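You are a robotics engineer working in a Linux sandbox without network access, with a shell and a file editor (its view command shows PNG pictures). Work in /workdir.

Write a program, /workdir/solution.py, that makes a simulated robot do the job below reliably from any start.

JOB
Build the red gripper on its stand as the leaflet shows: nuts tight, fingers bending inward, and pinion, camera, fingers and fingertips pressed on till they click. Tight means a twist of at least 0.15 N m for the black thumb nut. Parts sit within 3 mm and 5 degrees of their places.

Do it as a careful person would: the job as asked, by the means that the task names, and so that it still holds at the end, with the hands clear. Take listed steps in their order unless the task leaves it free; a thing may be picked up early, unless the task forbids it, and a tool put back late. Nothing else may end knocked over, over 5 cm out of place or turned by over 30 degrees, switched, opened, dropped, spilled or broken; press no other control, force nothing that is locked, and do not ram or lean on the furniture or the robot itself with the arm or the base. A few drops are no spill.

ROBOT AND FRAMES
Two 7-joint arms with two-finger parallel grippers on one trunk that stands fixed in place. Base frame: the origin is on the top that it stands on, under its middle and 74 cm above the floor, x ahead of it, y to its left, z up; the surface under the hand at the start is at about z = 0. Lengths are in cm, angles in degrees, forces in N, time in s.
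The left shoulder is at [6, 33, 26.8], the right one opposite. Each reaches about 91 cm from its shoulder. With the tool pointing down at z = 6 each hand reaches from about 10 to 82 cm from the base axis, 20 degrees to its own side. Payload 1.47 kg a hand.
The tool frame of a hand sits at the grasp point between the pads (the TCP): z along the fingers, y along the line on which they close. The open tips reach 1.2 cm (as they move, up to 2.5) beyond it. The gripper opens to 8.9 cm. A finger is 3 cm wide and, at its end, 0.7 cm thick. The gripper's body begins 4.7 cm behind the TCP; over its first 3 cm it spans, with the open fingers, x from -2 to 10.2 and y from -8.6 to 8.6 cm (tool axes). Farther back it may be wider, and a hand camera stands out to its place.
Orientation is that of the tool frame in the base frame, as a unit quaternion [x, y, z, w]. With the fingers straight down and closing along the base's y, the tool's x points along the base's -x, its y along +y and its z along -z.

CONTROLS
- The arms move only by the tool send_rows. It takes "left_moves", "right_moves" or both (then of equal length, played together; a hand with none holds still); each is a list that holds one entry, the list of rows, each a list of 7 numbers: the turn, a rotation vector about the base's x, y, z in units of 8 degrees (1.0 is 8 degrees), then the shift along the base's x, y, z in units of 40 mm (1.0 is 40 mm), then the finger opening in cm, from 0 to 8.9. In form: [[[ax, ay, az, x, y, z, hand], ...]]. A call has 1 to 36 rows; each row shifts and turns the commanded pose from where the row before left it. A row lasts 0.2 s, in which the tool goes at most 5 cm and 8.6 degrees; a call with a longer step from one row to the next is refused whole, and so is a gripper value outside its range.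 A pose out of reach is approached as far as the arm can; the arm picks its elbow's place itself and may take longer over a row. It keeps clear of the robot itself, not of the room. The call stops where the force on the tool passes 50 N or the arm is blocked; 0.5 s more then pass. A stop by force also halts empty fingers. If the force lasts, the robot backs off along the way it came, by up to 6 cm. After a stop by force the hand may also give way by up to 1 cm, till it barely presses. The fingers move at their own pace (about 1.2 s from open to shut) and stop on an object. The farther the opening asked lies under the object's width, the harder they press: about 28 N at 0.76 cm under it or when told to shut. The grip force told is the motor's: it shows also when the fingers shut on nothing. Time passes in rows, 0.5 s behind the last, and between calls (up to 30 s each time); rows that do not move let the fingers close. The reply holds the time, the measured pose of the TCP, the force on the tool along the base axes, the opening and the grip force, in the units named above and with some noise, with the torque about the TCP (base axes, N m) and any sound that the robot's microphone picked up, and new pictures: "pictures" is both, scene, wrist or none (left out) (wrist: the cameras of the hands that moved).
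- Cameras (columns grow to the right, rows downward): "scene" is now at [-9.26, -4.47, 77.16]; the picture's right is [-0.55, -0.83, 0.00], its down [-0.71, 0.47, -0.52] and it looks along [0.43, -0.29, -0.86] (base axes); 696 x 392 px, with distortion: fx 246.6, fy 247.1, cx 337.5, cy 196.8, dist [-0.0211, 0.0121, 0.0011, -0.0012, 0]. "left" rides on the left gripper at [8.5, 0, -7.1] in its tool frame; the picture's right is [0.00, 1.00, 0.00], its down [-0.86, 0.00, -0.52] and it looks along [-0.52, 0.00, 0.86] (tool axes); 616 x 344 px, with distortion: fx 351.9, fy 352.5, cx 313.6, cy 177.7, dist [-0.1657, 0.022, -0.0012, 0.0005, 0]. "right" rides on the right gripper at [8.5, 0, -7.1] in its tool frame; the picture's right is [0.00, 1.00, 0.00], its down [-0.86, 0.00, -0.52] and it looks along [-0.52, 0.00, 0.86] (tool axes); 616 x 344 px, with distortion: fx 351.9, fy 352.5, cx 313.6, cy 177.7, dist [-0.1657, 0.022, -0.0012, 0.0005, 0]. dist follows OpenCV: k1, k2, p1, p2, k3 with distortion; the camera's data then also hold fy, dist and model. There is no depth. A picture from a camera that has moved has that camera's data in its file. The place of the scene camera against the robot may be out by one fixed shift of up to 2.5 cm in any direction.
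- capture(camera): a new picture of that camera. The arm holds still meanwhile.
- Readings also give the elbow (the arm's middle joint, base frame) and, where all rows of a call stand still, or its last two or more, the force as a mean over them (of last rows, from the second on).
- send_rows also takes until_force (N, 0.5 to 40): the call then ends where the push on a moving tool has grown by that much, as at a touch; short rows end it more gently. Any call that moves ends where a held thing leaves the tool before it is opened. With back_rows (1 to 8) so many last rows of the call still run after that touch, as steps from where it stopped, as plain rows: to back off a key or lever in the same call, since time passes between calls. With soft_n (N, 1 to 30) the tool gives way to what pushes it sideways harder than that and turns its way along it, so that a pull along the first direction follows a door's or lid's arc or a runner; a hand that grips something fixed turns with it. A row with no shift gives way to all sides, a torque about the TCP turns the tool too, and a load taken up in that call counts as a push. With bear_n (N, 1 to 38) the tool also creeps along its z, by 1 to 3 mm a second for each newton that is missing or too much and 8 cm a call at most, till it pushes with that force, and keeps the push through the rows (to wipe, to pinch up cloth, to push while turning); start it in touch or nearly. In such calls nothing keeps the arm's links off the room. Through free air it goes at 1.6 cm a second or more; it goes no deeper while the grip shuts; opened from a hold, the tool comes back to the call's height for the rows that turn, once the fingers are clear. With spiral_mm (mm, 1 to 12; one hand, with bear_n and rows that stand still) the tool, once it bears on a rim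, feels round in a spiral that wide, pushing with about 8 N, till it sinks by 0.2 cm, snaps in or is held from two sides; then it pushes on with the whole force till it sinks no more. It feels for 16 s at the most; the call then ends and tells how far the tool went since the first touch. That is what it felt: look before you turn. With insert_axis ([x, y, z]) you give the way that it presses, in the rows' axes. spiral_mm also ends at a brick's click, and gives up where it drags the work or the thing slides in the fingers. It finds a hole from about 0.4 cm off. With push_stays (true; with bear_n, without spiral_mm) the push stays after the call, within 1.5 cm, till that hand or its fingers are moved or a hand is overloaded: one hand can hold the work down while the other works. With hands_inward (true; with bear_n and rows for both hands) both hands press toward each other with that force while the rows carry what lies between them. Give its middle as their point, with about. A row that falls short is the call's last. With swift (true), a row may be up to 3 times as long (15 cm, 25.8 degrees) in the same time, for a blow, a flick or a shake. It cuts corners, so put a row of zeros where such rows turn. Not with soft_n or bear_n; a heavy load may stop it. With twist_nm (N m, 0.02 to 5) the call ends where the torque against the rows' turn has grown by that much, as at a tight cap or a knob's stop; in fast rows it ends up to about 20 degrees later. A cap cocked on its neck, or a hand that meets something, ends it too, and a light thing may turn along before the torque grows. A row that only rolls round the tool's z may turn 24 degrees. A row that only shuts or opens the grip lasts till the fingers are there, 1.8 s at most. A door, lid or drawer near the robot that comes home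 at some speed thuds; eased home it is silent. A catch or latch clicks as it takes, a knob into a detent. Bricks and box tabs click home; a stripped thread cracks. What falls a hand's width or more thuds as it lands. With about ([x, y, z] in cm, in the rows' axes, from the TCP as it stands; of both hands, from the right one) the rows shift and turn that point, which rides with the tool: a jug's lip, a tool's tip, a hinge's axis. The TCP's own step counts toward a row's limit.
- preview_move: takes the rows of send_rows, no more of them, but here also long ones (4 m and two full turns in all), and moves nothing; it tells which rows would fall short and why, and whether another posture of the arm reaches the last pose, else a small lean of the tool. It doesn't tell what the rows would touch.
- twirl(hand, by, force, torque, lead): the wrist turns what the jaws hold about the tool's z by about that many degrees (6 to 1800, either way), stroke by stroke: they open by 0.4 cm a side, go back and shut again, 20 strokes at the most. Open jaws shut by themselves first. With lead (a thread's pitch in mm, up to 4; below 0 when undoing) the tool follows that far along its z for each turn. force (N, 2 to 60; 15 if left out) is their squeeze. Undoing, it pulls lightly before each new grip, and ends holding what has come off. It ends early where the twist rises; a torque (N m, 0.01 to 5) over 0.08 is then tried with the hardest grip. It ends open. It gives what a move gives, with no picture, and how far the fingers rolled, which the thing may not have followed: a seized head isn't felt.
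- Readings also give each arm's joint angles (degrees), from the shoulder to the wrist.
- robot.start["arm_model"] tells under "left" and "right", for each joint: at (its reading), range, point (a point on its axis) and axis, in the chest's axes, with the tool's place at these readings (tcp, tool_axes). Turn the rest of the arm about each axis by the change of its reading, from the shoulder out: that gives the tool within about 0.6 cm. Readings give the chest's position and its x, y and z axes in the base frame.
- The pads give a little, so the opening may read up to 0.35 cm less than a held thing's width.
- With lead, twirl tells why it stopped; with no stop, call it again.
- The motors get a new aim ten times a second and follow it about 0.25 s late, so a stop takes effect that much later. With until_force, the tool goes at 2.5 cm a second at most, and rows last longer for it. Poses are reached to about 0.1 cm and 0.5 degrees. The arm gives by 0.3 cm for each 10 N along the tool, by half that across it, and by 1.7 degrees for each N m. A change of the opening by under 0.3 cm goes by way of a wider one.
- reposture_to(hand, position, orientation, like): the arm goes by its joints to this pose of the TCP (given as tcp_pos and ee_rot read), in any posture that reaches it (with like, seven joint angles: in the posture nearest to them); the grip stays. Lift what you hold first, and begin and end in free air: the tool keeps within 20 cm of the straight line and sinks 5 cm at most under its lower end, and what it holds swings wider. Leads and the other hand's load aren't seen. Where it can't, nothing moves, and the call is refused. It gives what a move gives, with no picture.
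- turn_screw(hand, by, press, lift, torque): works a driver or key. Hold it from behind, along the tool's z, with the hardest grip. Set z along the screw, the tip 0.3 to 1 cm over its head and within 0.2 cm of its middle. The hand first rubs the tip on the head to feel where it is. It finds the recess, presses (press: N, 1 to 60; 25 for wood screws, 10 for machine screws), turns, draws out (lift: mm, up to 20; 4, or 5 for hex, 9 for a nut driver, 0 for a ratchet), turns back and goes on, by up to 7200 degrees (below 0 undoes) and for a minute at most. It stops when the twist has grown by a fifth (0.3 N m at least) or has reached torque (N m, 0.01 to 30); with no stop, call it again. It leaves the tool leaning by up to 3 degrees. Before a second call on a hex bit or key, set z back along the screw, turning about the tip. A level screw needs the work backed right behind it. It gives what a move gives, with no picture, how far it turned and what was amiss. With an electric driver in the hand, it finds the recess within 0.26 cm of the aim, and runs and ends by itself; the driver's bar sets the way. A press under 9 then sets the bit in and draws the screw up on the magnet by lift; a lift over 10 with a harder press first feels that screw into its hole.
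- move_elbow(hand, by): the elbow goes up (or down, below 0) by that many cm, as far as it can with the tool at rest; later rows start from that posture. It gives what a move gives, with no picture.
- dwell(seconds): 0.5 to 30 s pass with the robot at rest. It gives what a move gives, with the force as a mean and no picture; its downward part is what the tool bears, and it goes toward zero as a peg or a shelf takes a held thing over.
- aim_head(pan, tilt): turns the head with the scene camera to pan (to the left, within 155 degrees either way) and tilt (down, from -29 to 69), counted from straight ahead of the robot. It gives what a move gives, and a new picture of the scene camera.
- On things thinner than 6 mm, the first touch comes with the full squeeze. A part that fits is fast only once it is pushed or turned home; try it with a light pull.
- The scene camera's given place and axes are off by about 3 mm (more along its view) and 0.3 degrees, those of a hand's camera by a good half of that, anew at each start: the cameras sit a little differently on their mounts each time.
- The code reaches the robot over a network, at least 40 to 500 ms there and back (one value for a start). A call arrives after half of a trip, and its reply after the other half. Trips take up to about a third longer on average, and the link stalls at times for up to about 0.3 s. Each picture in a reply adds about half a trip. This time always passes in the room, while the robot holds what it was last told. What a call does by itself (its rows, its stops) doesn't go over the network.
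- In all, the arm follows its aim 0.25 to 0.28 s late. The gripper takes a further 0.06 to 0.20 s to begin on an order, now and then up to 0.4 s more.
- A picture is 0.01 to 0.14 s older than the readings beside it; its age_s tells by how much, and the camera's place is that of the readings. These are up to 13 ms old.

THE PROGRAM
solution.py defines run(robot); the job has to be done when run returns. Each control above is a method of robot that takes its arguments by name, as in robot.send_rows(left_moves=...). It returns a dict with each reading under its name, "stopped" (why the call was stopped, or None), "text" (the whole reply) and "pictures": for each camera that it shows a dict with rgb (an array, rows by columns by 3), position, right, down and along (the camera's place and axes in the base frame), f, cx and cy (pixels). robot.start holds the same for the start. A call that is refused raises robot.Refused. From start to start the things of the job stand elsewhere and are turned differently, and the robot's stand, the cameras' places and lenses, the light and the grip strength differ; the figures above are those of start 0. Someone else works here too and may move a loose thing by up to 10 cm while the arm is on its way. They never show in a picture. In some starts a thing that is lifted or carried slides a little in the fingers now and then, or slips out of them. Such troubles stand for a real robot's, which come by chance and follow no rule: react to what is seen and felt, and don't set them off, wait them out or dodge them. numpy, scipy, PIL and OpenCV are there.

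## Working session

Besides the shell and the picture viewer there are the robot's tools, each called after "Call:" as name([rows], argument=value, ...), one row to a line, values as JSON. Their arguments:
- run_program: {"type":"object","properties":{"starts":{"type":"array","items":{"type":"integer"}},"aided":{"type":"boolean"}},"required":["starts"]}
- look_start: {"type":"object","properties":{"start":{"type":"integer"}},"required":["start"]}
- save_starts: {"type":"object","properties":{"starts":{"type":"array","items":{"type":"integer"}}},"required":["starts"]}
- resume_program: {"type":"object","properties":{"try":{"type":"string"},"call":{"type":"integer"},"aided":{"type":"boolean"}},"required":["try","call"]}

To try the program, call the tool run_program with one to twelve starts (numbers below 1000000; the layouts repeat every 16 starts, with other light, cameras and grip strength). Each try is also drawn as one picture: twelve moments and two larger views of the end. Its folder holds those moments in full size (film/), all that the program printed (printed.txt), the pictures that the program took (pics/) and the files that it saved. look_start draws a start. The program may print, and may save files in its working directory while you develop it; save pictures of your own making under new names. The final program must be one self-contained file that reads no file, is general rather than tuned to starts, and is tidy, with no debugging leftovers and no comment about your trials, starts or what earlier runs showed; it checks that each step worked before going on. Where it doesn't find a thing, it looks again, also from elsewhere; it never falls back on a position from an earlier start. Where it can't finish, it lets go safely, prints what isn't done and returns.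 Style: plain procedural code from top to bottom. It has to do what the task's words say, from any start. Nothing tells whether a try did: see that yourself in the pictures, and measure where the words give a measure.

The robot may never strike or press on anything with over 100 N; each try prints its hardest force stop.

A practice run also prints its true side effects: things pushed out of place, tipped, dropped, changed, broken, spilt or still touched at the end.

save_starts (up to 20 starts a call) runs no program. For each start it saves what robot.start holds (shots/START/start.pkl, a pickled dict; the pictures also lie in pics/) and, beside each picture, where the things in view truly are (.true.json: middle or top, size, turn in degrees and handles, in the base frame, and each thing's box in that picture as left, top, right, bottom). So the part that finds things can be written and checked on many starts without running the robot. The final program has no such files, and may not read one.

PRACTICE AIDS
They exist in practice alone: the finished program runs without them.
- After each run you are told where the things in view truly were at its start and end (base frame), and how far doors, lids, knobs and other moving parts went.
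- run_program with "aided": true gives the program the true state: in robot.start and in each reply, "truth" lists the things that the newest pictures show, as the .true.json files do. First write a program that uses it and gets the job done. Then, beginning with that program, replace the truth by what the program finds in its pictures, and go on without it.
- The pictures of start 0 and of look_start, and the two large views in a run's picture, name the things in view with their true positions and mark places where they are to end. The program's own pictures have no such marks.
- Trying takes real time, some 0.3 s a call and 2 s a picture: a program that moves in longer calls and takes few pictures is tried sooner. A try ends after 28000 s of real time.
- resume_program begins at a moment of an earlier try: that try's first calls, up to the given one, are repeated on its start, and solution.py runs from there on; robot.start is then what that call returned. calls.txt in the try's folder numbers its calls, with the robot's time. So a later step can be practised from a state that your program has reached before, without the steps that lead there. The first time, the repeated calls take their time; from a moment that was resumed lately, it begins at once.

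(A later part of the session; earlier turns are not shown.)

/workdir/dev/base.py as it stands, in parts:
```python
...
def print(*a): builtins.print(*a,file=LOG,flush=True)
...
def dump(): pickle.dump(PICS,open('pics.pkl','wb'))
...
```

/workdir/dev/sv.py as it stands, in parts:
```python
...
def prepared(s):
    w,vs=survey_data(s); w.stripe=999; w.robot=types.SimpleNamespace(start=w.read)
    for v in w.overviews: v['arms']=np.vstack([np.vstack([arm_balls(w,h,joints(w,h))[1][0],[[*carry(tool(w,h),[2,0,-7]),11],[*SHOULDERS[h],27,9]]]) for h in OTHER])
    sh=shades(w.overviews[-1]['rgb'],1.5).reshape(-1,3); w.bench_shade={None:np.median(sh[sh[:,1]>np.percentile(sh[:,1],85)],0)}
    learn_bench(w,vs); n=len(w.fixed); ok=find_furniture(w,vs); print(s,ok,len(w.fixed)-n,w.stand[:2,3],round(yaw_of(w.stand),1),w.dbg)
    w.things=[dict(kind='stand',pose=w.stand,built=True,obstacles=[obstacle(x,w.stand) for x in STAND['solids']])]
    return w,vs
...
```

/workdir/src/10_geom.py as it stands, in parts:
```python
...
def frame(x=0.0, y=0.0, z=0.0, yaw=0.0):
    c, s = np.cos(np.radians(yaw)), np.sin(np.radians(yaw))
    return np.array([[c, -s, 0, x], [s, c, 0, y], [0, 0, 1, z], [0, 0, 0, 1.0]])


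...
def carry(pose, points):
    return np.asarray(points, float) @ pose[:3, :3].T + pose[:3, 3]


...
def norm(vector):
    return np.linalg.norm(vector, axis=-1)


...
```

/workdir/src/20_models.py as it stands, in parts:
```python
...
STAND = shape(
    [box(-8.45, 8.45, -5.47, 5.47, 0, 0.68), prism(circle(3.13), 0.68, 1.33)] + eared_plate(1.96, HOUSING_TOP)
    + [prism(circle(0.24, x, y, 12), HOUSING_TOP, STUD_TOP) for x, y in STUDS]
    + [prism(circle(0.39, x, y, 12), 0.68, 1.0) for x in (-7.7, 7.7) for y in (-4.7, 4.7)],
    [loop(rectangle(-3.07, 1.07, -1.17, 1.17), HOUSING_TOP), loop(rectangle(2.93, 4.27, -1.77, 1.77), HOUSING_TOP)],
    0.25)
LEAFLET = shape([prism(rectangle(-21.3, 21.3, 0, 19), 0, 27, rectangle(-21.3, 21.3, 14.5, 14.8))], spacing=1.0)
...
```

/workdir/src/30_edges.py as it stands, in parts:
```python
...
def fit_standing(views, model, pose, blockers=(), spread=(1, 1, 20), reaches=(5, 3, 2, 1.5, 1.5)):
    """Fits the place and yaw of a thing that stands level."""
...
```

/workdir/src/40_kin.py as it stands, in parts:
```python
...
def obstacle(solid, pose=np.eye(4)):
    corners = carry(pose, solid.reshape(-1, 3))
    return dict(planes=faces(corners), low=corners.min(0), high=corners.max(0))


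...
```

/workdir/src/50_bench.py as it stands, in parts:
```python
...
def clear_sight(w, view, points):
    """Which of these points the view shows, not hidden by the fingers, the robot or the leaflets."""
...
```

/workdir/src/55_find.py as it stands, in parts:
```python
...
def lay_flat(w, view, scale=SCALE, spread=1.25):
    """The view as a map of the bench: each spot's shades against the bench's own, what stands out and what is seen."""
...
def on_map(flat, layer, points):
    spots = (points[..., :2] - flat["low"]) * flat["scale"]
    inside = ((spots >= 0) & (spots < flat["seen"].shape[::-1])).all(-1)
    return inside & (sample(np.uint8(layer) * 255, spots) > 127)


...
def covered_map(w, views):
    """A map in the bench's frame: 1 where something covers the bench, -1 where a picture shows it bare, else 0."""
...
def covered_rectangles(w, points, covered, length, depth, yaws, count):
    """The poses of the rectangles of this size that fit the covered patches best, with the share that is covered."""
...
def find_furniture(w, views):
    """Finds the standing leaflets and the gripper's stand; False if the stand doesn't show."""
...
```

```bash
cd /workdir && cat src/50_bench.py src/55_find.py
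```

```text
# ---------------------------------------------------------------- the bench, the wall and the leaflets

def shades(rgb, blur):
    """Brightness and two colour differences, all as logarithms."""
    red, green, blue = np.moveaxis(np.log(cv2.GaussianBlur(rgb.astype(np.float32), (0, 0), blur) + 8), -1, 0)
    return np.dstack([(red + green + blue) / 3, blue - red, green - (red + blue) / 2])


def find_bench(w):
    """The bench's frame (y toward the wall) and its bounds, from the head's camera."""
    pictures = [w.robot.start["pictures"]["scene"]]
    pictures += [order(w, "aim_head", pan=pan, tilt=62)["pictures"]["scene"] for pan in (60, -60, 0)]
    w.overviews = [make_view(picture, np.eye(4)) for picture in pictures]
    grid = np.dstack([*np.mgrid[-70:131, -140:141], np.zeros((201, 281))])
    front = (norm(grid - [15, 0, 0]) < 25) & (grid[..., 0] > 3)
    spots = [project(view, grid) for view in w.overviews]
    seen = [in_picture(view, at) & (carry(inverse(view["pose"]), grid)[..., 2] > 20) for view, at in zip(w.overviews, spots)]
    maps = [sample(shades(view["rgb"], 1.2), at) for view, at in zip(w.overviews, spots)]
    near = np.vstack([shade[front & inside] for shade, inside in zip(maps, seen)])
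    colour = np.median(near[near[:, 1] > np.percentile(near[:, 1], 55)], axis=0)
    w.bench_shade = {None: colour}
    votes = sum(inside * np.where((np.abs(shade - colour) < [0.55, 0.11, 0.05]).all(-1), 1, -0.6)
                for shade, inside in zip(maps, seen))
    top = cv2.morphologyEx(np.uint8(votes > 0), cv2.MORPH_OPEN, np.ones((3, 3), np.uint8))
    labels, stats = cv2.connectedComponentsWithStats(cv2.dilate(top, np.ones((5, 5), np.uint8)))[1:3]
    points = grid[(top > 0) & (stats[labels, cv2.CC_STAT_AREA] > 500)]
    points = points + np.random.default_rng(0).uniform(-0.5, 0.5, points.shape)
    yaws = np.arange(-170, -10, 0.5)
    rows = [np.histogram(points @ frame(yaw=yaw)[:3, 1], np.arange(-200, 200))[0] for yaw in yaws]
    w.bench = frame(yaw=yaws[(np.diff(rows) ** 2).sum(1).argmax()])
    w.bounds = np.percentile(carry(inverse(w.bench), points)[:, :2], [0.15, 99.85], axis=0)
    w.fixed.append(obstacle(box(-300, 300, w.bounds[1, 1] - 2, 400, -10, 300), w.bench))
    return top, grid


def on_bench(w, points, margin=0.0):
    local = carry(inverse(w.bench), points)[..., :2]
    return ((local > w.bounds[0] + margin) & (local < w.bounds[1] - margin)).all(-1)


def clear_sight(w, view, points):
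    """Which of these points the view shows, not hidden by the fingers, the robot or the leaflets."""
    local = carry(inverse(view["pose"]), points)
    shown = in_picture(view, pixels(view, local), 12) & (local[:, 2] > 3) & (np.abs(local[:, :2]).max(1) < 1.3 * local[:, 2])
    for planes, pose in view["blockers"]:
        back = inverse(pose)
        shown[shown] = ~hidden(planes, carry(back, local[shown]), back[:3, 3], 0.5)
    shown[shown] = ~hidden([thing["planes"] for thing in w.fixed], points[shown], view["pose"][:3, 3], 0.5)
    return shown


def viewpoints(w, hand, height, turns):
    """Free poses from which the hand's camera looks steeply down, with the arm's angles."""
    poses = np.array([frame(*SHOULDERS[hand], height, bearing) @ frame(radius, 0, 0, 180 + turn) @ DOWN @ nudge(turn=(0, 18, 0))
                      for bearing in range(-150, 151, 15) for radius in (26, 36, 46, 56, 66) for turn in turns])
    poses = poses[on_bench(w, poses[:, :3, 3], -12)]
    angles, spare = postures(w, hand, poses)
    poses, angles = poses[spare > 4], angles[spare > 4]
    obstacles = surroundings(w)
    free = np.minimum(gaps(arm_balls(w, hand, angles)[1][:, 1:], obstacles), gaps(placed_balls(poses, hand_balls(WIDE)), obstacles)) > 2.5
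    return list(zip(poses[free], angles[free]))


def survey(w, height, cells, turns=(0, 80, -80), enough=12):
    """Looks down on these cells of the bench; yields each view."""
    for hand in OTHER:
        options = []
        blank = dict(make_view(w.robot.start["pictures"][hand], np.eye(4)), blockers=[(finger_solids(WIDE), inverse(MOUNT))])
        for pose, angles in viewpoints(w, hand, height, turns):
            eye = pose @ MOUNT
            steep = norm(cells[:, :2] - eye[:2, 3]) < 0.9 * eye[2, 3]
            steep[steep] = clear_sight(w, dict(blank, pose=eye), cells[steep])
            options.append((pose, angles, steep))
        yield hand, options


def sweep(w, height, cells, turns=(0, 80, -80), enough=8):
    options = dict(survey(w, height, cells, turns))
    wanted, hand = np.ones(len(cells), bool), w.busy or "left"
    own = {hand: (norm(cells[:, :2] - SHOULDERS[hand]) < norm(cells[:, :2] - SHOULDERS[OTHER[hand]]) + 10) for hand in OTHER}
    for hand, share in ((hand, own[hand]), (OTHER[hand], True), (hand, True)):
        while options[hand]:
            gains = np.array([(steep & wanted & share).sum() for pose, angles, steep in options[hand]])
            effort = np.array([np.abs((angles - joints(w, hand)) * [1, 1, 1, 1, 1, 1, 0.5]).max() for pose, angles, steep in options[hand]])
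            if gains.max() < enough:
                break
            pose, angles, steep = options[hand].pop((gains / (120 + effort) * (gains >= enough)).argmax())
            use_arm(w, hand)
            if travel(w, hand, pose, angles):
                wanted &= ~steep
                yield look(w, hand)


def bench_cells(w):
    cells = np.dstack([*np.mgrid[-70:100:3, -110:111:3], np.full((57, 74), 1.0)]).reshape(-1, 3)
    reach = np.min([norm(cells[:, :2] - shoulder) for shoulder in SHOULDERS.values()], axis=0)
    return cells[on_bench(w, cells, 1) & (reach < 76) & (depth_in([thing["planes"] for thing in w.fixed], cells) > 1)]
# ---------------------------------------------------------------- telling things from the bench

SCALE = 8

def shadow_of(solid, eye):
    """The outline on the bench that a solid covers as seen from the eye."""
    corners = solid.reshape(-1, 3)
    return eye[:2] + (corners[:, :2] - eye[:2]) * (eye[2] / np.maximum(eye[2] - corners[:, 2:], 0.3))


def paint(mask, low, scale, outlines):
    for outline in outlines:
        cv2.fillConvexPoly(mask, cv2.convexHull(np.int32((outline - low) * scale * 8)), 1, shift=3)
    return mask


def grown(mask, size):
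    return cv2.dilate(np.uint8(mask), cv2.getStructuringElement(cv2.MORPH_ELLIPSE, (2 * size + 1, 2 * size + 1))) > 0


def smoothed(values, weight, size):
    """The local weighted mean, which falls back on the overall mean where there is little weight."""
    shrink = lambda a: cv2.GaussianBlur(cv2.resize(a, None, fx=0.25, fy=0.25, interpolation=cv2.INTER_AREA), (0, 0), size / 4)
    weight = np.float32(weight)
    total, mean = values * weight[..., None], np.average(values, axis=(0, 1), weights=weight + 1e-9)
    wide = (cv2.blur(shrink(total), (25, 25)) + 1e-3 * mean) / (cv2.blur(shrink(weight), (25, 25)) + 1e-3)[..., None]
    return cv2.resize((shrink(total) + 0.03 * wide) / (shrink(weight) + 0.03)[..., None], values.shape[1::-1])


def lay_flat(w, view, scale=SCALE, spread=1.25):
    """The view as a map of the bench: each spot's shades against the bench's own, what stands out and what is seen."""
    eye, (height, width) = view["pose"][:3, 3], view["rgb"].shape[:2]
    rim = on_level(view, [(u * width, v * height) for u in (0, 0.5, 1) for v in (0, 0.5, 1)], 0)[:, :2]
    low, high = np.maximum(rim.min(0), eye[:2] - spread * eye[2]), np.minimum(rim.max(0), eye[:2] + spread * eye[2])
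    x, y = np.meshgrid(*[np.arange(a, max(b, a + 8), 1 / scale) for a, b in zip(low, high)])
    points = np.dstack([x, y, 0 * x])
    coarse = points[::3, ::3].reshape(-1, 3)
    local = carry(inverse(view["pose"]), coarse)
    seen = (local[:, 2] > 0.5 * norm(local)) & on_bench(w, coarse, 1.2) & (norm(coarse - eye) < np.hypot(1, spread) * eye[2])
    for planes, pose in view["blockers"]:
        back = inverse(pose)
        seen[seen] = ~hidden(planes, carry(back, local[seen]), back[:3, 3], 0.22)
    seen[seen] = ~hidden([thing["planes"] for thing in w.fixed if thing["low"][2] < 40], coarse[seen], eye, 0.35)
    rays = (coarse - eye) / norm(coarse - eye)[:, None]
    for ball in view.get("arms", ()):
        seen &= (norm(np.cross(ball[:3] - eye, rays)) > ball[3]) | (rays @ (ball[:3] - eye) < 0)
    seen = seen.reshape(points[::3, ::3].shape[:2]).repeat(3, 0).repeat(3, 1)[:x.shape[0], :x.shape[1]]
    spots = project(view, points)
    seen &= in_picture(view, spots, 1)
    covers = [outline for thing in w.things if thing.get("built") for outline in outlines_of(thing["kind"], thing["pose"], eye)]
    seen &= ~grown(paint(np.zeros(seen.shape, np.uint8), low, scale, covers), int(0.4 * scale))
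    shade = sample(shades(view["rgb"], 0.7), spots)
    plain = seen & (np.abs(shade - w.bench_shade[view.get("hand")]) < [0.55, 0.09, 0.045]).all(-1)
    for size, limits in ((4, [0.25, 0.09, 0.045]), (1.5, [0.16, 0.07, 0.04]), (1, None)):
        shade_here = shade - smoothed(shade, ~grown(~plain, 1), size * scale)
        plain = seen & (np.abs(shade_here) < limits).all(-1) if limits else plain
    light, blue, green = np.moveaxis(shade_here, -1, 0)
    odd = seen & ((light / np.where(light > 0, 0.22, 0.48)) ** 2 + (blue / 0.2) ** 2 + (green / 0.11) ** 2 > 1)
    across = carry(inverse(w.bench), points)[..., 1]
    pale = odd & (blue < -0.65) & (green > 0.1) & (light > -0.2)
    band = np.abs(across - w.stripe) < 2
    stripe = np.median(shade_here[band & pale], axis=0) if (band & pale).sum() > 12 * scale ** 2 else np.array([0.1, -1.1, 0.3])
    rest = shade_here - np.clip(shade_here @ stripe / (stripe @ stripe), 0, 1.12)[..., None] * stripe
    painted = band & odd & (np.abs(rest) < [0.27, 0.12, 0.08]).all(-1)
    odd = cv2.morphologyEx(np.uint8(odd & ~painted), cv2.MORPH_OPEN, np.ones((3, 3), np.uint8)) > 0
    tints = {"red": (blue < -0.55) & (green < 0.2 * blue), "yellow": (blue < -0.7) & (green > -0.05 * blue) & (green < -0.5 * blue),
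             "grey": (blue > -0.75) & (blue < 0.45) & (np.abs(green) < 0.4)}
    return dict(view=view, low=low, scale=scale, points=points, seen=seen, bare=seen & ~odd & ~painted, odd=odd, painted=painted,
                light=light, tints=tints, pale=across[pale])


def on_map(flat, layer, points):
    spots = (points[..., :2] - flat["low"]) * flat["scale"]
    inside = ((spots >= 0) & (spots < flat["seen"].shape[::-1])).all(-1)
    return inside & (sample(np.uint8(layer) * 255, spots) > 127)


def learn_bench(w, views):
    """The bench's colour in each hand's camera, and where its painted line runs, so that neither is taken for a thing."""
    for hand in OTHER:
        pictures = [view["rgb"] for view in views if view["hand"] == hand] + [w.robot.start["pictures"][hand]["rgb"]]
        shade = np.vstack([shades(rgb, 1.5)[::4, ::4].reshape(-1, 3) for rgb in pictures])
        w.bench_shade[hand] = np.median(shade[shade[:, 1] >= np.percentile(shade[:, 1], 75)], axis=0)
    across = np.concatenate([lay_flat(w, view, 3)["pale"] for view in views])
    counts, edges = np.histogram(across, np.arange(w.bounds[0, 1], w.bounds[1, 1], 0.25))
    w.stripe = edges[np.convolve(counts, np.ones(7), "same").argmax()] + 0.125


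def covered_map(w, views):
    """A map in the bench's frame: 1 where something covers the bench, -1 where a picture shows it bare, else 0."""
    x, y = np.meshgrid(np.arange(-170, 170, 0.5), np.arange(w.bounds[0, 1], w.bounds[1, 1] + 12, 0.5))
    points, covered = carry(w.bench, np.dstack([x, y, 0 * x])), np.zeros(x.shape, np.float32)
    for flats in ([lay_flat(w, view, 2, 2.2) for view in w.overviews], [lay_flat(w, view, 4, 1.6) for view in views]):
        covered[np.any([on_map(flat, flat["odd"], points) for flat in flats], axis=0)] = 1
        covered[np.any([on_map(flat, flat["bare"] | flat["painted"], points) for flat in flats], axis=0)] = -1
    return points, covered


def covered_rectangles(w, points, covered, length, depth, yaws, count):
    """The poses of the rectangles of this size that fit the covered patches best, with the share that is covered."""
    grid = np.dstack([*np.mgrid[-26:26.1:0.5, -26:26.1:0.5][::-1], np.zeros((105, 105))])
    scores = []
    for yaw in yaws:
        outside = (np.abs(carry(frame(yaw=-yaw), grid)[..., :2]) - [length / 2, depth / 2]).max(-1)
        total = lambda layer, mask: cv2.filter2D(np.float32(layer), -1, np.float32(mask), borderType=cv2.BORDER_CONSTANT)
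        scores.append((total(np.minimum(covered, 3 * covered), outside < 0)
                       + total(covered < 0, (outside > 0) & (outside < 2))) / (outside < 0).sum())
    score, turn = np.max(scores, axis=0), np.argmax(scores, axis=0)
    for _ in range(count):
        best = np.unravel_index(score.argmax(), score.shape)
        yield frame(*points[best], yaw_of(w.bench) + yaws[turn[best]]), score[best]
        score[norm(points - points[best]) < 0.8 * length] = -9


def find_furniture(w, views):
    """Finds the standing leaflets and the gripper's stand; False if the stand doesn't show."""
    points, covered = covered_map(w, views)
    for pose, share in covered_rectangles(w, points, covered, 42.6, 18.6, np.arange(-30, 31, 1.5), 3):
        if share > 0.5:
            pose = fit_standing(views, LEAFLET, pose @ frame(y=-9.3), spread=(1, 1, 2), reaches=(9, 6, 4))[0]
            w.fixed.append(obstacle(LEAFLET["solids"][0], pose))
            covered[depth_in([w.fixed[-1]["planes"]], points + [0, 0, 1]) < 3] = -1
    fits = [fit_standing(views, STAND, pose @ frame(yaw=turn), reaches=(8, 6, 4, 3, 2, 1.5))
            for pose, share in covered_rectangles(w, points, covered, 17.2, 11.3, np.arange(-90, 90, 3.0), 3)
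            if share > 0.3 for turn in (0, 180)]
    w.stand, support = max(fits, key=lambda pair: pair[1], default=(None, 0))
    w.dbg = [round(float(f[1]), 2) for f in fits]
    return support > 0.4


def resting_poses(kind):
    """The ways in which a part can lie on the bench, upright first."""
    corners, poses = SHAPES[kind]["corners"], [np.eye(4)]
    middle = corners.mean(0) * [1, 1, 0] + [0, 0, SHAPES[kind]["points"][:, 2].mean()]
    for plane in faces(corners):
        down, base = plane[:3], corners[np.abs(corners @ plane[:3] + plane[3]) < 0.02]
        pose = np.eye(4)
        pose[:3, :3] = Rotation.align_vectors([[0, 0, -1]], [down])[0].as_matrix()
        pose[2, 3] = -plane[3]
        outline = cv2.convexHull(np.float32(carry(pose, base)[:, :2]))
        steady = cv2.pointPolygonTest(outline, tuple(map(float, carry(pose, middle)[:2])), True) > (-0.1 if kind in ROUND else 0.1)
        alike = [-known[2, :3] for known in poses]
        if kind in TWO_WAY:
            alike += [known * [-1, -1, 1] for known in alike]
        if kind in ("sleeve", "pinion"):
            alike += [-known for known in alike]
        if steady and all(abs(down[2] - known[2]) > 0.08 if kind in ROUND else down @ known < 0.97 for known in alike):
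            poses.append(pose)
    return poses


def outlines_of(kind, pose, eye):
    return [shadow_of(carry(pose, solid), eye) for solid in SHAPES[kind]["solids"]]


def middle_of(kind, pose):
    corners = SHAPES[kind]["corners"]
    return carry(pose, (corners.min(0) + corners.max(0)) / 2)


def likeness(patch, kind, pose):
    """How well the part's outline at this pose agrees with the patch of the map, and the outline's mask."""
    mask = paint(np.zeros(patch["blob"].shape, np.uint8), patch["low"], SCALE, outlines_of(kind, pose, patch["eye"])) > 0
    shown = mask & ~patch["unseen"]
    if shown.sum() < max(0.7 * mask.sum(), 10):
        return 0.0, mask
    spill = (patch["blob"] & grown(mask, 7) & ~grown(mask, 2)).sum()
    return patch[kind][shown].sum() / (shown.sum() + 1.5 * spill) * (shown.sum() / mask.sum()) ** 0.5, mask


def placings(patch, kind, rest):
    """The few poses of a part, resting in this way, that cover the patch best."""
    upright = rest[2, 2] > 0.99
    yaws = [0] if kind in ROUND and abs(rest[2, 2]) > 0.99 else range(0, 180 if upright and kind in TWO_WAY else 360, 10)
    spot, found = np.argwhere(patch["blob"]).mean(0)[::-1] / SCALE + patch["low"], []
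    for yaw in yaws:
        pose = frame(yaw=yaw) @ rest
        middle = middle_of(kind, pose)
        shrink = 1 - middle[2] / patch["eye"][2]
        pose = frame(*(patch["eye"][:2] + (spot - patch["eye"][:2]) * shrink - middle[:2])) @ pose
        outlines = outlines_of(kind, pose, patch["eye"])
        low, high = np.vstack(outlines).min(0) - 0.8, np.vstack(outlines).max(0) + 0.8
        size = np.int32((high - low) * SCALE)[::-1]
        if (size > patch["blob"].shape).any():
            return []
        mask = paint(np.zeros(size, np.uint8), low, SCALE, outlines)
        score = (cv2.matchTemplate(patch[kind], np.float32(mask), cv2.TM_CCORR)
                 - 0.5 * cv2.matchTemplate(np.float32(patch["blob"]), np.float32(grown(mask, 5) & ~grown(mask, 1)), cv2.TM_CCORR)) / mask.sum()
        best, at = cv2.minMaxLoc(score)[1::2]
        found.append((best, frame(*((patch["low"] + np.array(at) / SCALE - low) * shrink)) @ pose))
    peaks = []
    for (before, _), (score, pose), (after, _) in zip(found[-1:] + found, found, found[1:] + found[:1]):
        if score >= max(before, after):
            middle = middle_of(kind, pose)[:2]
            peaks.append((score, frame(*middle, 0, 5 * (after - before) / (2 * score - before - after + 1e-6)) @ frame(*-middle) @ pose))
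    peaks.sort(key=lambda pair: -pair[0])
    return [pose for score, pose in peaks[:4] if score > max(0.3, peaks[0][0] - 0.15)]


def name_blob(flat, blob, kinds, tipped):
    """The part that explains this blob best, or None."""
    rows, columns = np.nonzero(blob)
    area, margin = len(rows) / SCALE ** 2, int((2.5 + 0.35 * np.sqrt(len(rows)) / SCALE) * SCALE)
    corner = np.array([columns.min(), rows.min()]) - margin
    cut = lambda layer: np.pad(layer, margin)[rows.min():rows.max() + 2 * margin, columns.min():columns.max() + 2 * margin]
    patch = dict(blob=cut(blob), unseen=~cut(flat["bare"] | flat["odd"]), low=flat["low"] + corner / SCALE, eye=flat["view"]["pose"][:3, 3])
    sharpness = flat["view"]["focal"][0] / norm(flat["points"][blob].mean(0) - patch["eye"])
    light = np.percentile(flat["light"][blob], [30, 90])
    best = None
    for tint, members in TINTS.items():
        for kind in kinds:
            if kind not in members or flat["tints"][tint][blob].mean() < 0.25:
                continue
            if kind in ("nut", "camera", "fingertip", "servo") and light[0] > -0.45 or kind == "sleeve" and light[1] < -0.2:
                continue
            size = np.sort(np.ptp(SHAPES[kind]["corners"], axis=0))
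            if not 0.25 * size[0] * size[1] < area < 7 * size[1] * size[2] + 6:
                continue
            patch[kind] = np.float32(cut(np.where(flat["odd"], np.where(blob & flat["tints"][tint], 1, 0.2), 0)
                                         + flat["bare"] * (0.45 if kind == "sleeve" else -1)))
            for rest in resting_poses(kind) if kind in tipped else [np.eye(4)]:
                for pose in placings(patch, kind, rest):
                    if likeness(patch, kind, pose)[0] < 0.35:
                        continue
                    pose, support = fit_standing([flat["view"]], SHAPES[kind], pose, reaches=np.maximum([0.3 * sharpness, 0.15 * sharpness, 0, 0], [3, 2, 1.5, 1.5]))
                    agreement, mask = likeness(patch, kind, pose)
                    score = agreement + support - 0.08 * (rest[2, 2] < 0.99)
                    if best is None or score > best["score"]:
                        best = dict(kind=kind, pose=pose, score=score, agreement=agreement, support=support, sharpness=sharpness)
    return best


def things_in(flat, kinds, tipped=()):
    """What stands on the bench in this map: named parts, and the outlines of anything else."""
    eye, found = flat["view"]["pose"][:3, 3], []
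    left = flat["odd"].copy()
    for _ in range(3):
        count, labels, stats = cv2.connectedComponentsWithStats(np.uint8(grown(left, 2) | flat["painted"] & grown(left, 7)))[:3]
        for label in range(1, count):
            blob = (labels == label) & left
            if blob.sum() < 0.7 * SCALE ** 2:
                left &= ~blob
                continue
            thing = name_blob(flat, blob, kinds, tipped)
            if thing and thing["score"] > 1.05:
                left &= ~grown(paint(np.zeros(left.shape, np.uint8), flat["low"], SCALE, outlines_of(thing["kind"], thing["pose"], eye)), 4)
                found.append(thing)
            else:
                left &= ~blob
                found.append(dict(kind=None, best=thing, outline=cv2.convexHull(np.float32(flat["points"][blob][:, :2]))[:, 0], cut=(grown(blob, 2) & ~flat["seen"]).any()))
        left = cv2.morphologyEx(np.uint8(left), cv2.MORPH_OPEN, np.ones((5, 5), np.uint8)) > 0
    return found
```

```bash
cd /workdir && for f in dev/x2.py dev/lib.py dev/sv.py dev/sim.py dev/t11.py dev/t12.py; do echo "### $f"; cat $f; done; ls dev runs | head -100
```

```text
### dev/x2.py
import types,pickle,time
LOG=open('log.txt','w')
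def log(*a): print(*a,file=LOG,flush=True)
def world(robot):
    w=types.SimpleNamespace(robot=robot,read=dict(robot.start),arm_model=robot.start['arm_model'],chest=np.array(robot.start['chest position']),
        things=[],held=None,busy=None,parked=set(),fixed=[obstacle(s) for s in trunk_solids()])
    w.aim={h:tool(w,h) for h in OTHER}; w.grip={h:WIDE for h in OTHER}
    w.correction={'left':np.eye(4),'right':np.eye(4),'scene':np.eye(4)}
    return w
def run(robot):
    w=world(robot); find_bench(w); log(yaw_of(w.bench),w.bounds.round().ravel(),w.read['time'])
    cells=bench_cells(w)
    cells=cells[carry(inverse(w.bench),cells)[:,1]<w.bounds[1,1]-12]
    w.things=[dict(obstacles=[obstacle(box(-300,300,w.bounds[1,1]-38,400,0,27),w.bench)])]
    views=[]
    for v in sweep(w,33,cells):
        views.append(v); log(v['hand'],tool(w,v['hand'])[:3,3].round(),joints(w,v['hand']).round(),w.read['time'],time.process_time())
    for v in views+w.overviews: v.pop('tone')
    pickle.dump(dict(views=views,overviews=w.overviews,bench=w.bench,bounds=w.bounds),open('views.pkl','wb'))
    log('end',w.read['time'],len(views))
### dev/lib.py
import glob,sys,pickle,types
sys.path.insert(0,'/workdir/dev')
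for _f in sorted(glob.glob('/workdir/src/*.py')): exec(compile(open(_f).read(),_f,'exec'))
from cam import crop,grid,load
def fake(s):
    d=pickle.load(open(f'/workdir/shots/{s}/start.pkl','rb'))
    return types.SimpleNamespace(arm_model=d['arm_model'],chest=np.array(d['chest position']),read=d)
def draw(view,m,pose,im,M=None,col=(0,255,0),blockers=(),r=12):
    loc=inverse(view['pose'])@pose; idx=edge_points(view,m,loc,blockers); uv=pixels(view,carry(loc,m['points'][idx]))
    if M is not None: uv=uv@M[:,:2].T+M[:,2]
    for u in uv: cv2.circle(im,(int(u[0]*16),int(u[1]*16)),r,col,-1,cv2.LINE_AA,4)
    return im
### dev/sv.py
exec(open('/workdir/dev/lib.py').read())
def survey_data(s):
    p=[x for x in glob.glob(f'/workdir/runs/0[01][09]_start{s}') if x.split('/')[-1][:3] in('009','010')][0]
    d=pickle.load(open(p+'/views.pkl','rb'))
    for v in d['views']+d['overviews']: v['tone']=cv2.GaussianBlur(np.sqrt(v['rgb'].astype(np.float32)+10),(0,0),0.6)
    w=fake(s); w.bench,w.bounds,w.overviews=d['bench'],d['bounds'],d['overviews']; w.things=[]; w.held=None
    w.fixed=[obstacle(x) for x in trunk_solids()]+[obstacle(box(-300,300,w.bounds[1,1]-2,400,-10,300),w.bench)]
    return w,d['views']
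import json,time
np.set_printoptions(precision=2,suppress=True,linewidth=200)
def prepared(s):
    w,vs=survey_data(s); w.stripe=999; w.robot=types.SimpleNamespace(start=w.read)
    for v in w.overviews: v['arms']=np.vstack([np.vstack([arm_balls(w,h,joints(w,h))[1][0],[[*carry(tool(w,h),[2,0,-7]),11],[*SHOULDERS[h],27,9]]]) for h in OTHER])
    sh=shades(w.overviews[-1]['rgb'],1.5).reshape(-1,3); w.bench_shade={None:np.median(sh[sh[:,1]>np.percentile(sh[:,1],85)],0)}
    learn_bench(w,vs); n=len(w.fixed); ok=find_furniture(w,vs); print(s,ok,len(w.fixed)-n,w.stand[:2,3],round(yaw_of(w.stand),1),w.dbg)
    w.things=[dict(kind='stand',pose=w.stand,built=True,obstacles=[obstacle(x,w.stand) for x in STAND['solids']])]
    return w,vs
NAMES={'servo motor':'servo','motor driver':'driver','spacer sleeve':'sleeve','guide deck':'deck','slotted cover':'cover','toothed slider':'slider','black thumb nut':'nut','brass pinion':'pinion','gripper finger':'finger','rubber fingertip':'fingertip'}
def truth(s):
    out={}
    for f in glob.glob(f'/workdir/shots/{s}/pics/*.true.json'):
        for t in json.load(open(f))['things']:
            if t['name'] in NAMES: out[tuple(t['centre'])]=(NAMES[t['name']],np.array(t['centre']),t['yaw'])
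    return list(out.values())
### dev/sim.py
# a kinematic stand-in for the robot, to test planning offline
exec(open('/workdir/dev/lib.py').read())
class Fake:
    class Refused(Exception): pass
    def __init__(s,n):
        s.w=fake(n); s.start=s.w.read; s.r=dict(s.start); s.calls=[]
    def aim_head(s,**k): return dict(s.r,pictures=s.start['pictures'])
    def reposture_to(s,hand,position,orientation,like):
        d=np.abs(np.array(like)-s.r[hand+'_joint angles']).max()
        s.r.update({hand+'_tcp_pos':position,hand+'_ee_rot':orientation,hand+'_joint angles':like,'stopped':None}); s.calls.append((hand,np.round(position),np.round(like),round(d))); return dict(s.r)
    def capture(s,camera): s.calls.append('pic'); return dict(pictures=s.start['pictures'])
### dev/t11.py
exec(open('/workdir/dev/sv.py').read())
for s in map(int,sys.argv[1:]):
    w,vs=prepared(s); t=time.time(); c=[]
    for k,v in enumerate(vs):
        f=lay_flat(w,v)
        c+=[dict(x,view=k) for x in things_in(f,list(COUNTS)+['other gear'])]
    pickle.dump(c,open(f'/tmp/det{s}.pkl','wb')); print('   time',round(time.time()-t,1))
### dev/t12.py
exec(open('/workdir/dev/sv.py').read())
for s in map(int,sys.argv[1:]):
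    c=pickle.load(open(f'/tmp/det{s}.pkl','rb')); T=truth(s); G=[]
    for x in sorted([x for x in c if x['kind']],key=lambda x:-x['score']):
        m=middle_of(x['kind'],x['pose'])
        for g in G:
            if norm(g[0][:2]-m[:2])<1.5: g[1].append(x); break
        else: G.append((m,[x]))
    cnt={k:sum(g[1][0]['kind']==k for g in G) for k in COUNTS}
    print(s,{k:n for k,n in cnt.items() if n!=COUNTS[k]})
    for m,g in G:
        t=[t for t in T if norm(t[1][:2]-m[:2])<1.5]; k=g[0]['kind']
        bad=(t and (t[0][0]!=k or k not in ROUND and abs(wrap(t[0][2]-yaw_of(g[0]['pose']),180 if k in TWO_WAY else 360))>8)) or (not t and k!='other gear' and cnt[k]>COUNTS[k]) or (g[0]['score']<1.25 and k!='other gear')
        if bad: print('   ',m[:2].round(1),t[0][0] if t else '-',round(t[0][2]) if t else '',[(x['kind'],round(yaw_of(x['pose'])),round(float(x['agreement']),2),round(float(x['support']),2)) for x in g])
    for t in T:
        if not any(norm(t[1][:2]-m[:2])<1.5 for m,g in G): print('    MISS',t,[(x['view'],x['cut'],x['best'] and (x['best']['kind'],round(float(x['best']['agreement']),2),round(float(x['best']['support']),2))) for x in c if not x['kind'] and norm(x['outline'].mean(0)-t[1][:2])<3])
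dev:
base.py
cam.py
e1.py
e2.py
e3.py
e4.py
layouts.txt
lib.py
meas.pkl
measure.py
pm.py
pv.py
sim.py
sv.py
t1.py
t10.py
t11.py
t12.py
t13.py
t2.py
t3.py
t4.py
t5.py
t6.py
t7.py
t8.py
t9.py
x1.py
x2.py

runs:
002_start1
003_start1
004_start1
005_start1
006_start1
007_start1
008_start1
009_start0
009_start1
009_start4
009_start5
010_start10
010_start11
010_start12
010_start13
010_start14
010_start15
010_start2
010_start3
010_start6
010_start7
010_start8
010_start9
```

View /workdir/start0/pics/000_scene.png

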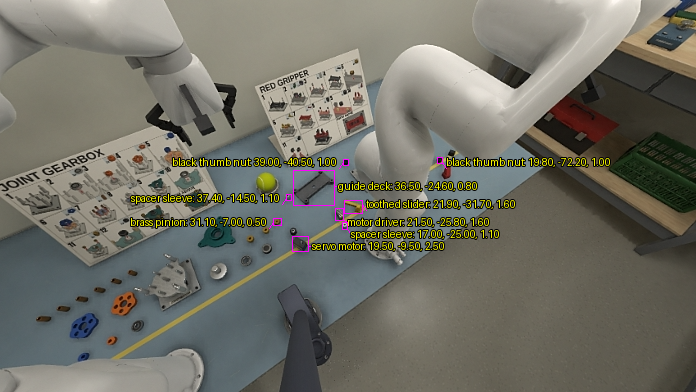

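```bash
cd /workdir && cat dev/cam.py dev/t13.py; cat dev/layouts.txt | head -60; ls v | tail -30; ls runs/005_start1/pics | head -40
```

```text
import numpy as np, cv2, json, pickle
def Kof(p): return np.array([[p['f'],0,p['cx']],[0,p.get('fy',p['f']),p['cy']],[0,0,1.]])
def Rof(p): return np.array([p['right'],p['down'],p['along']],float)
def project(p,X):
    X=np.asarray(X,float); c=(X-np.asarray(p['position']))@Rof(p).T
    x=c[...,0]/c[...,2]; y=c[...,1]/c[...,2]
    k1,k2,p1,p2,k3=p['dist']; r2=x*x+y*y; g=1+r2*(k1+r2*(k2+r2*k3))
    u=x*g+2*p1*x*y+p2*(r2+2*x*x); v=y*g+p1*(r2+2*y*y)+2*p2*x*y
    return np.stack([p['f']*u+p['cx'],p['fy']*v+p['cy']],-1)
def ray(p,uv):
    uv=np.asarray(uv,float).reshape(-1,1,2)
    n=cv2.undistortPointsIter(uv,Kof(p),np.asarray(p['dist'],float),None,None,(3,50,1e-9)).reshape(-1,2)
    return np.c_[n,np.ones(len(n))]@Rof(p)
def onplane(p,uv,z=0):
    d=ray(p,uv); o=np.asarray(p['position']); return o+d*((z-o[2])/d[:,2])[:,None]
def load(path):
    p=json.load(open(path[:-4]+'.json')); p['rgb']=cv2.imread(path)[:,:,::-1].copy(); return p
def tri(obs):
    A=np.zeros((3,3));b=np.zeros(3)
    for p,uv in obs:
        d=ray(p,uv)[0]; d/=np.linalg.norm(d); M=np.eye(3)-np.outer(d,d); A+=M; b+=M@np.asarray(p['position'])
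    return np.linalg.solve(A,b)
def crop(p,C,half,size=360,flip=True,gamma=1.0):
    uv=project(p,np.array(C,float)); d=np.linalg.norm(np.array(C)-p['position']); s=size/(2*half*p['f']/d)
    sg=-s if flip else s
    M=np.array([[sg,0,size/2-sg*uv[0]],[0,sg,size/2-sg*uv[1]]])
    im=cv2.warpAffine(p['rgb'][:,:,::-1],M,(size,size),flags=cv2.INTER_CUBIC)
    if gamma!=1: im=(255*(im/255.)**gamma).astype(np.uint8)
    return np.ascontiguousarray(im),M
def grid(ims,n):
    ims=list(ims)
    while len(ims)%n: ims.append(np.zeros_like(ims[0]))
    return np.vstack([np.hstack(ims[i:i+n]) for i in range(0,len(ims),n)])
def rect(p,O,ex,ey,xr,yr,s=50,gamma=0.7,step=1.0):
    X,Y=np.meshgrid(np.arange(xr[0],xr[1],1/s),np.arange(yr[1],yr[0],-1/s))
    uv=project(p,np.array(O)+X[...,None]*np.array(ex)+Y[...,None]*np.array(ey)).astype(np.float32)
    im=cv2.remap(p['rgb'][:,:,::-1],uv[...,0],uv[...,1],cv2.INTER_CUBIC); im=(255*(im/255.)**gamma).astype(np.uint8)
    ov=im.copy()
    for x in np.arange(np.ceil(xr[0]/step)*step,xr[1],step):
        c=int(round((x-xr[0])*s)); cv2.line(ov,(c,0),(c,9999),(0,0,255) if abs(x)<1e-6 else (0,255,255),1); cv2.putText(im,f'{x:g}',(c+2,10),0,.35,(255,0,0),1)
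    for y in np.arange(np.ceil(yr[0]/step)*step,yr[1],step):
        c=int(round((yr[1]-y)*s)); cv2.line(ov,(0,c),(9999,c),(0,0,255) if abs(y)<1e-6 else (0,255,255),1); cv2.putText(im,f'{y:g}',(2,c-2),0,.35,(255,0,0),1)
    return cv2.addWeighted(im,.75,ov,.25,0)
exec(open('/workdir/dev/sv.py').read())
items=[(3,(18.4,-17.6)),(3,(35.6,20.8)),(3,(24.4,20)),(13,(24.4,27.1)),(3,(38.8,65.9)),(3,(23.8,59.4)),(3,(32,5.1)),(3,(24.9,-17.7)),(3,(28.6,-15)),(10,(24.1,25.3)),(3,(38.1,-20.7)),(7,(36,56.7)),(12,(14.1,15.8)),(3,(17.1,-24.9))]
rows=[]
for s,p in items:
    w,vs=survey_data(s); P=np.array([*p,.8]); c=[]
    for v in sorted(vs,key=lambda v:norm(v['pose'][:3,3]-P)):
        if clear_sight(w,v,P[None])[0]:
            uv=project(v,P); k=(8 if p[0]==14.1 else 2.6)*352/norm(v['pose'][:3,3]-P); M=np.array([[75/k,0,75-75/k*uv[0]],[0,75/k,75-75/k*uv[1]]])
            c.append(cv2.warpAffine(v['rgb'][:,:,::-1],M,(150,150),flags=cv2.INTER_CUBIC))
    c=(c+[np.zeros((150,150,3),np.uint8)]*4)[:4]; rows.append(np.vstack(c))
cv2.imwrite('v/a.png',np.hstack(rows))
0 [39.06, -2.84, 38.15] [0.0, 1.0, 0.0, 0.0] [6.81, -73.05, 36.09] [0.0, 1.0, 0.0, 0.0] [-33.6, 58.8] [0.0, -0.01, 26.79] [1.0, -0.0004, 0.0] (392, 696, 3) (344, 616, 3) 351.9 351.9
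1 [35.78, 40.87, 37.47] [0.001, 1.0, 0.0, 0.0] [39.0, 3.4, 31.86] [0.0, 1.0, 0.0, 0.0] [2.8, 66.0] [0.0, -0.02, 26.82] [1.0, -0.0004, 0.0] (392, 696, 3) (344, 616, 3) 351.9 351.9
2 [37.5, 27.14, 34.43] [0.0, 1.0, 0.0, 0.0] [31.73, -4.58, 38.41] [0.0, 1.0, 0.0, 0.0] [12.3, 63.2] [-0.01, 0.01, 26.8] [1.0, -0.0004, 0.0] (392, 696, 3) (344, 616, 3) 351.9 351.9
3 [46.23, 1.92, 34.51] [0.0, 1.0, 0.0, 0.0] [20.29, -70.41, 34.47] [0.0, 1.0, 0.0, 0.0] [-22.9, 61.0] [-0.0, -0.0, 26.81] [1.0, 0.0, 0.0] (392, 696, 3) (344, 616, 3) 351.9 351.9
4 [40.05, 50.04, 32.12] [0.0, 1.0, 0.0, 0.0] [38.89, 4.72, 30.93] [0.001, 1.0, 0.0, 0.0] [24.5, 64.8] [-0.01, -0.01, 26.78] [1.0, -0.0004, 0.0] (392, 696, 3) (344, 616, 3) 351.9 351.9
5 [32.39, 39.52, 36.35] [0.0, 1.0, 0.0, 0.0] [38.68, 6.08, 32.73] [0.0, 1.0, 0.0, 0.0] [9.6, 67.4] [0.02, 0.0, 26.8] [1.0, 0.0, 0.0] (392, 696, 3) (344, 616, 3) 351.9 351.9
6 [31.85, -3.43, 38.76] [0.0, 1.0, 0.0, 0.0] [6.82, -73.05, 34.44] [0.0, 1.0, 0.0, 0.0] [-30.7, 61.8] [0.0, 0.0, 26.82] [1.0, 0.0, 0.0] (392, 696, 3) (344, 616, 3) 351.9 351.9
7 [35.3, 37.66, 33.46] [0.0, 1.0, 0.0, 0.0] [38.89, 4.53, 27.99] [0.0, 1.0, 0.0, 0.0] [19.6, 65.6] [-0.02, -0.01, 26.8] [1.0, 0.0, 0.0] (392, 696, 3) (344, 616, 3) 351.9 351.9
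8 [36.4, 45.83, 32.45] [0.0, 1.0, 0.0, 0.0] [38.9, 4.63, 29.91] [0.0, 1.0, 0.0, 0.0] [15.8, 67.9] [0.01, -0.0, 26.81] [1.0, 0.0, 0.0] (392, 696, 3) (344, 616, 3) 351.9 351.9
9 [31.68, -4.86, 37.95] [0.0, 1.0, 0.0, 0.0] [6.81, -73.04, 32.27] [0.0, 1.0, 0.0, 0.0] [-50.4, 58.2] [-0.01, -0.0, 26.8] [1.0, -0.0004, 0.0] (392, 696, 3) (344, 616, 3) 351.9 351.9
10 [36.06, 50.67, 37.03] [0.0, 1.0, 0.0, 0.0] [31.61, 5.29, 37.09] [0.0, 1.0, 0.0, 0.0] [20.9, 66.0] [-0.0, 0.01, 26.8] [1.0, 0.0, 0.0] (392, 696, 3) (344, 616, 3) 351.9 351.9
11 [34.25, 38.51, 36.18] [0.0, 1.0, 0.0, 0.0] [38.91, 4.53, 33.36] [0.001, 1.0, 0.0, 0.0] [22.1, 66.2] [0.0, -0.0, 26.81] [1.0, -0.0004, 0.0] (392, 696, 3) (344, 616, 3) 351.9 351.9
12 [45.06, 46.74, 38.09] [0.0, 1.0, 0.0, 0.0] [46.25, 1.5, 34.54] [0.0, 1.0, 0.0, 0.0] [7.1, 65.3] [-0.02, -0.01, 26.78] [1.0, -0.0004, 0.0] (392, 696, 3) (344, 616, 3) 351.9 351.9
13 [38.64, -6.27, 33.87] [0.0, 1.0, 0.0, 0.0] [35.7, -42.9, 37.81] [0.0, 1.0, 0.0, 0.0] [-22.0, 61.4] [0.01, 0.01, 26.81] [1.0, 0.0, 0.0] (392, 696, 3) (344, 616, 3) 351.9 351.9
14 [37.64, 50.08, 29.49] [0.001, 1.0, 0.0, 0.001] [39.16, -0.17, 38.55] [0.001, 1.0, 0.0, 0.0] [9.5, 69.3] [0.02, -0.01, 26.8] [1.0, -0.0004, 0.0] (392, 696, 3) (344, 616, 3) 351.9 351.9
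15 [37.35, 52.08, 35.94] [0.0, 1.0, 0.0, 0.0] [45.54, 8.28, 29.97] [0.0, 1.0, 0.0, 0.0] [0.6, 68.8] [0.0, -0.01, 26.81] [1.0, 0.0, 0.0] (392, 696, 3) (344, 616, 3) 351.9 351.9
--- 0
   black thumb nut [10.4, -42.2, 1.0] [2.0, 2.0, 2.0] -1.0 0 
   black thumb nut [19.8, -72.2, 1.0] [2.0, 2.0, 2.0] 57.0 0 
   black thumb nut [36.0, -55.4, 1.0] [2.0, 2.0, 2.0] -125.0 0 
   black thumb nut [39.0, -40.5, 1.0] [2.0, 2.0, 2.0] 45.0 0 
   brass pinion [31.1, -7.0, 0.5] [2.0, 2.0, 0.9] 81.0 0 
   gripper finger [20.4, -57.9, 2.9] [2.8, 2.2, 5.8] -70.0 0 
   guide deck [36.5, -24.6, 0.8] [14.0, 7.8, 1.6] -79.0 0 
   motor driver [21.5, -25.8, 1.6] [1.2, 3.4, 3.2] 85.0 0 
   servo motor [19.5, -9.5, 2.5] [4.0, 2.2, 5.0] -153.0 0 
   slotted cover [29.6, -90.4, 0.7] [14.0, 7.8, 1.4] -5.0 0 
   spacer sleeve [9.6, -46.5, 1.1] [1.4, 1.4, 2.2] 87.0 0 
   spacer sleeve [17.0, -25.0, 1.1] [1.4, 1.4, 2.2] 29.0 0 
   spacer sleeve [22.5, -42.8, 1.1] [1.4, 1.4, 2.2] 40.0 0 
   spacer sleeve [37.4, -14.5, 1.1] [1.4, 1.4, 2.2] -113.0 0 
   toothed slider [21.9, -31.7, 1.6] [6.5, 2.9, 3.1] 37.0 0 
   toothed slider [43.5, -71.9, 1.6] [6.5, 2.9, 3.1] 148.0 0 
--- 1
   black thumb nut [12.5, 23.5, 1.0] [2.0, 2.0, 2.0] -150.0 0 
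   black thumb nut [19.1, 6.0, 1.0] [2.0, 2.0, 2.0] -164.0 0 
   black thumb nut [23.5, -27.6, 1.0] [2.0, 2.0, 2.0] -173.0 0 
   black thumb nut [28.0, -16.0, 1.0] [2.0, 2.0, 2.0] 85.0 0 
   brass pinion [39.1, 16.6, 0.5] [2.0, 2.0, 0.9] 148.0 0 
   gripper finger [11.9, 6.8, 2.9] [2.8, 2.2, 5.8] -147.0 0 
   gripper finger [38.7, -17.1, 2.9] [2.8, 2.2, 5.8] -127.0 0 
   guide deck [38.4, 31.5, 0.8] [14.0, 7.8, 1.6] -80.0 0 
   rubber fingertip [16.7, 13.5, 1.0] [1.5, 2.1, 2.0] -179.0 0 
   servo motor [19.5, -12.6, 2.5] [4.0, 2.2, 5.0] 179.0 0 
   slotted cover [32.1, -3.8, 0.7] [14.0, 7.8, 1.4] 179.0 0 
   spacer sleeve [7.4, 20.4, 1.1] [1.4, 1.4, 2.2] 151.0 0 
   spacer sleeve [12.1, 18.1, 1.1] [1.4, 1.4, 2.2] -71.0 0 
   spacer sleeve [30.7, 26.1, 1.1] [1.4, 1.4, 2.2] -50.0 0 
   toothed slider [24.4, 29.9, 1.6] [6.5, 2.9, 3.1] 94.0 0 
   toothed slider [28.6, -22.1, 1.6] [6.5, 2.9, 3.1] 70.0 0 
--- 2
   black thumb nut [14.4, 8.7, 1.0] [2.0, 2.0, 2.0] 172.0 0 
   black thumb nut [22.9, -4.8, 1.0] [2.0, 2.0, 2.0] 102.0 0 
   black thumb nut [24.3, -17.3, 1.0] [2.0, 2.0, 2.0] -20.0 0 
   black thumb nut [31.2, -22.2, 1.0] [2.0, 2.0, 2.0] 93.0 0 
   brass pinion [32.3, 44.5, 0.5] [2.0, 2.0, 0.9] -173.0 0 
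   gripper finger [10.0, -12.7, 2.9] [2.8, 2.2, 5.8] -160.0 0 
   guide deck [40.5, 21.8, 0.8] [14.0, 7.8, 1.6] -79.0 0 
   motor driver [53.9, 37.5, 1.6] [1.2, 3.4, 3.2] -63.0 0 
   servo motor [41.0, 7.0, 2.5] [4.0, 2.2, 5.0] -159.0 0 
a.png
b.png
c.png
sc0.png
sc1.png
sc2.png
sc3.png
000_left.json
000_left.png
000_right.json
000_right.png
000_scene.json
000_scene.png
005_right.json
005_right.png
007_right.json
007_right.png
009_right.json
009_right.png
011_right.json
011_right.png
014_right.json
014_right.png
016_right.json
016_right.png
018_right.json
018_right.png
020_right.json
020_right.png
022_right.json
022_right.png
025_right.json
025_right.png
027_right.json
027_right.png
029_right.json
029_right.png
032_right.json
032_right.png
034_scene.json
034_scene.png
036_right.json
036_right.png
038_right.json
038_right.png
041_right.json
041_right.png
```

```bash
cd /workdir && python3 - <<'E'
import re
s=open('src/55_find.py').read()
a=s.index('def covered_map'); b=s.index('def covered_rectangles')
s=s[:a]+'''def covered_map(w, layers):
    """A map in the bench's frame: 1 where something covers the bench, -1 where a picture shows it bare, else 0."""
    x, y = np.meshgrid(np.arange(-170, 170, 0.5), np.arange(w.bounds[0, 1], w.bounds[1, 1] + 12, 0.5))
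    points, covered = carry(w.bench, np.dstack([x, y, 0 * x])), np.zeros(x.shape, np.float32)
    for flats in layers:
        covered[np.any([on_map(flat, flat["odd"], points) for flat in flats], axis=0)] = 1
        covered[np.any([on_map(flat, flat["bare"] | flat["painted"], points) for flat in flats], axis=0)] = -1
    return points, covered


'''+s[b:]
a=s.index('def find_furniture'); b=s.index('def resting_poses')
s=s[:a]+'''def find_leaflets(w, views):
    flats = [lay_flat(w, view, 4, 1.6) for view in views]
    points, covered = covered_map(w, [[lay_flat(w, view, 2, 2.2) for view in w.overviews], flats])
    for pose, share in covered_rectangles(w, points, covered, 42.6, 18.6, np.arange(-30, 31, 1.5), 3):
        if share > 0.5:
            pose = fit_standing(views, LEAFLET, pose @ frame(y=-9.3), spread=(1, 1, 2), reaches=(9, 6, 4))[0]
            w.fixed.append(obstacle(LEAFLET["solids"][0], pose))


def find_stand(w, views):
    """The pose of the gripper's stand, or None."""
    points, covered = covered_map(w, [[lay_flat(w, view, 4, 1.4) for view in views]])
    best, most = None, 0.55
    for pose, share in covered_rectangles(w, points, covered, 17.2, 11.3, np.arange(-90, 90, 3.0), 4):
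        corners = carry(pose, STAND["solids"][0][1])
        nearest = sorted(views, key=lambda view: (-clear_sight(w, view, corners).sum(), norm(view["pose"][:3, 3] - pose[:3, 3])))
        for view, turn in [(view, turn) for view in nearest[:2] for turn in (0, 180)]:
            found, support = fit_standing([view], STAND, pose @ frame(yaw=turn), reaches=(8, 6, 4, 3, 2, 1.5))
            w.dbg.append(round(float(support), 2))
            if share > 0.3 and support > most:
                best, most = found, support
    return best


'''+s[b:]
open('src/55_find.py','w').write(s)
s=open('dev/sv.py').read()
s=s.replace("ok=find_furniture(w,vs); print(s,ok,","w.dbg=[]; find_leaflets(w,vs); w.stand=find_stand(w,vs); print(s,")
open('dev/sv.py','w').write(s)
E
cat > dev/t14.py <<'E'
exec(open('/workdir/dev/sv.py').read())
for s in map(int,sys.argv[1:]):
    t=time.time()
    try: w,vs=prepared(s)
    except TypeError as e: print(s,'fail'); continue
    del w.robot
    pickle.dump((w,vs),open(f'/tmp/prep{s}.pkl','wb'))
E
export OMP_NUM_THREADS=1; (python3 dev/t14.py 0 1 2 3 4 5 6 7 > /tmp/o1 2>&1 &) ; time python3 dev/t14.py 8 9 10 11 12 13 14 15 > /tmp/o2 2>&1; sleep 3; cat /tmp/o1 /tmp/o2
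```

```text
0 2 [ 29.39 -48.05] -89.8 [0.74, 0.69, 0.74, 0.7, 0.21, 0.21, 0.0, 0.0, 0.33, 0.33, 0.0, 0.0, 0.28, 0.27, 0.0, 0.0]
1 fail
2 2 [29.32 12.34] -90.0 [0.79, 0.73, 0.81, 0.75, 0.18, 0.17, 0.38, 0.38, 0.25, 0.25, 0.29, 0.3, 0.18, 0.19, 0.23, 0.23]
3 2 [ 29.35 -28.02] -90.1 [0.73, 0.67, 0.78, 0.72, 0.3, 0.3, 0.26, 0.25, 0.24, 0.25, 0.28, 0.27, 0.24, 0.24, 0.3, 0.31]
4 2 [24.4  17.04] -89.8 [0.32, 0.31, 0.32, 0.32, 0.26, 0.27, 0.3, 0.31, 0.81, 0.76, 0.76, 0.7, 0.15, 0.15, 0.12, 0.12]
5 fail
6 fail
7 3 [29.37 16.22] -134.9 [0.75, 0.69, 0.71, 0.7, 0.26, 0.26, 0.0, 0.0, 0.27, 0.27, 0.25, 0.25, 0.32, 0.33, 0.3, 0.29]
8 fail
9 2 [ 29.25 -37.97] -90.0 [0.78, 0.74, 0.49, 0.42, 0.21, 0.21, 0.25, 0.26, 0.11, 0.11, 0.0, 0.0, 0.25, 0.25, 0.18, 0.18]
10 fail
11 2 [24.15 17.12] -89.9 [0.26, 0.25, 0.28, 0.28, 0.2, 0.2, 0.0, 0.0, 0.24, 0.24, 0.17, 0.17, 0.8, 0.74, 0.75, 0.66]
12 fail
13 2 [ 29.1  -28.06] -90.1 [0.82, 0.76, 0.67, 0.63, 0.17, 0.17, 0.24, 0.24, 0.22, 0.19, 0.22, 0.23, 0.27, 0.27, 0.36, 0.38]
14 2 [19.31  6.7 ] -89.9 [0.72, 0.66, 0.76, 0.71, 0.2, 0.21, 0.27, 0.26, 0.28, 0.32, 0.33, 0.32, 0.25, 0.25, 0.25, 0.24]
15 fail
real	0m34.829s
user	0m33.324s
sys	0m1.027s
```

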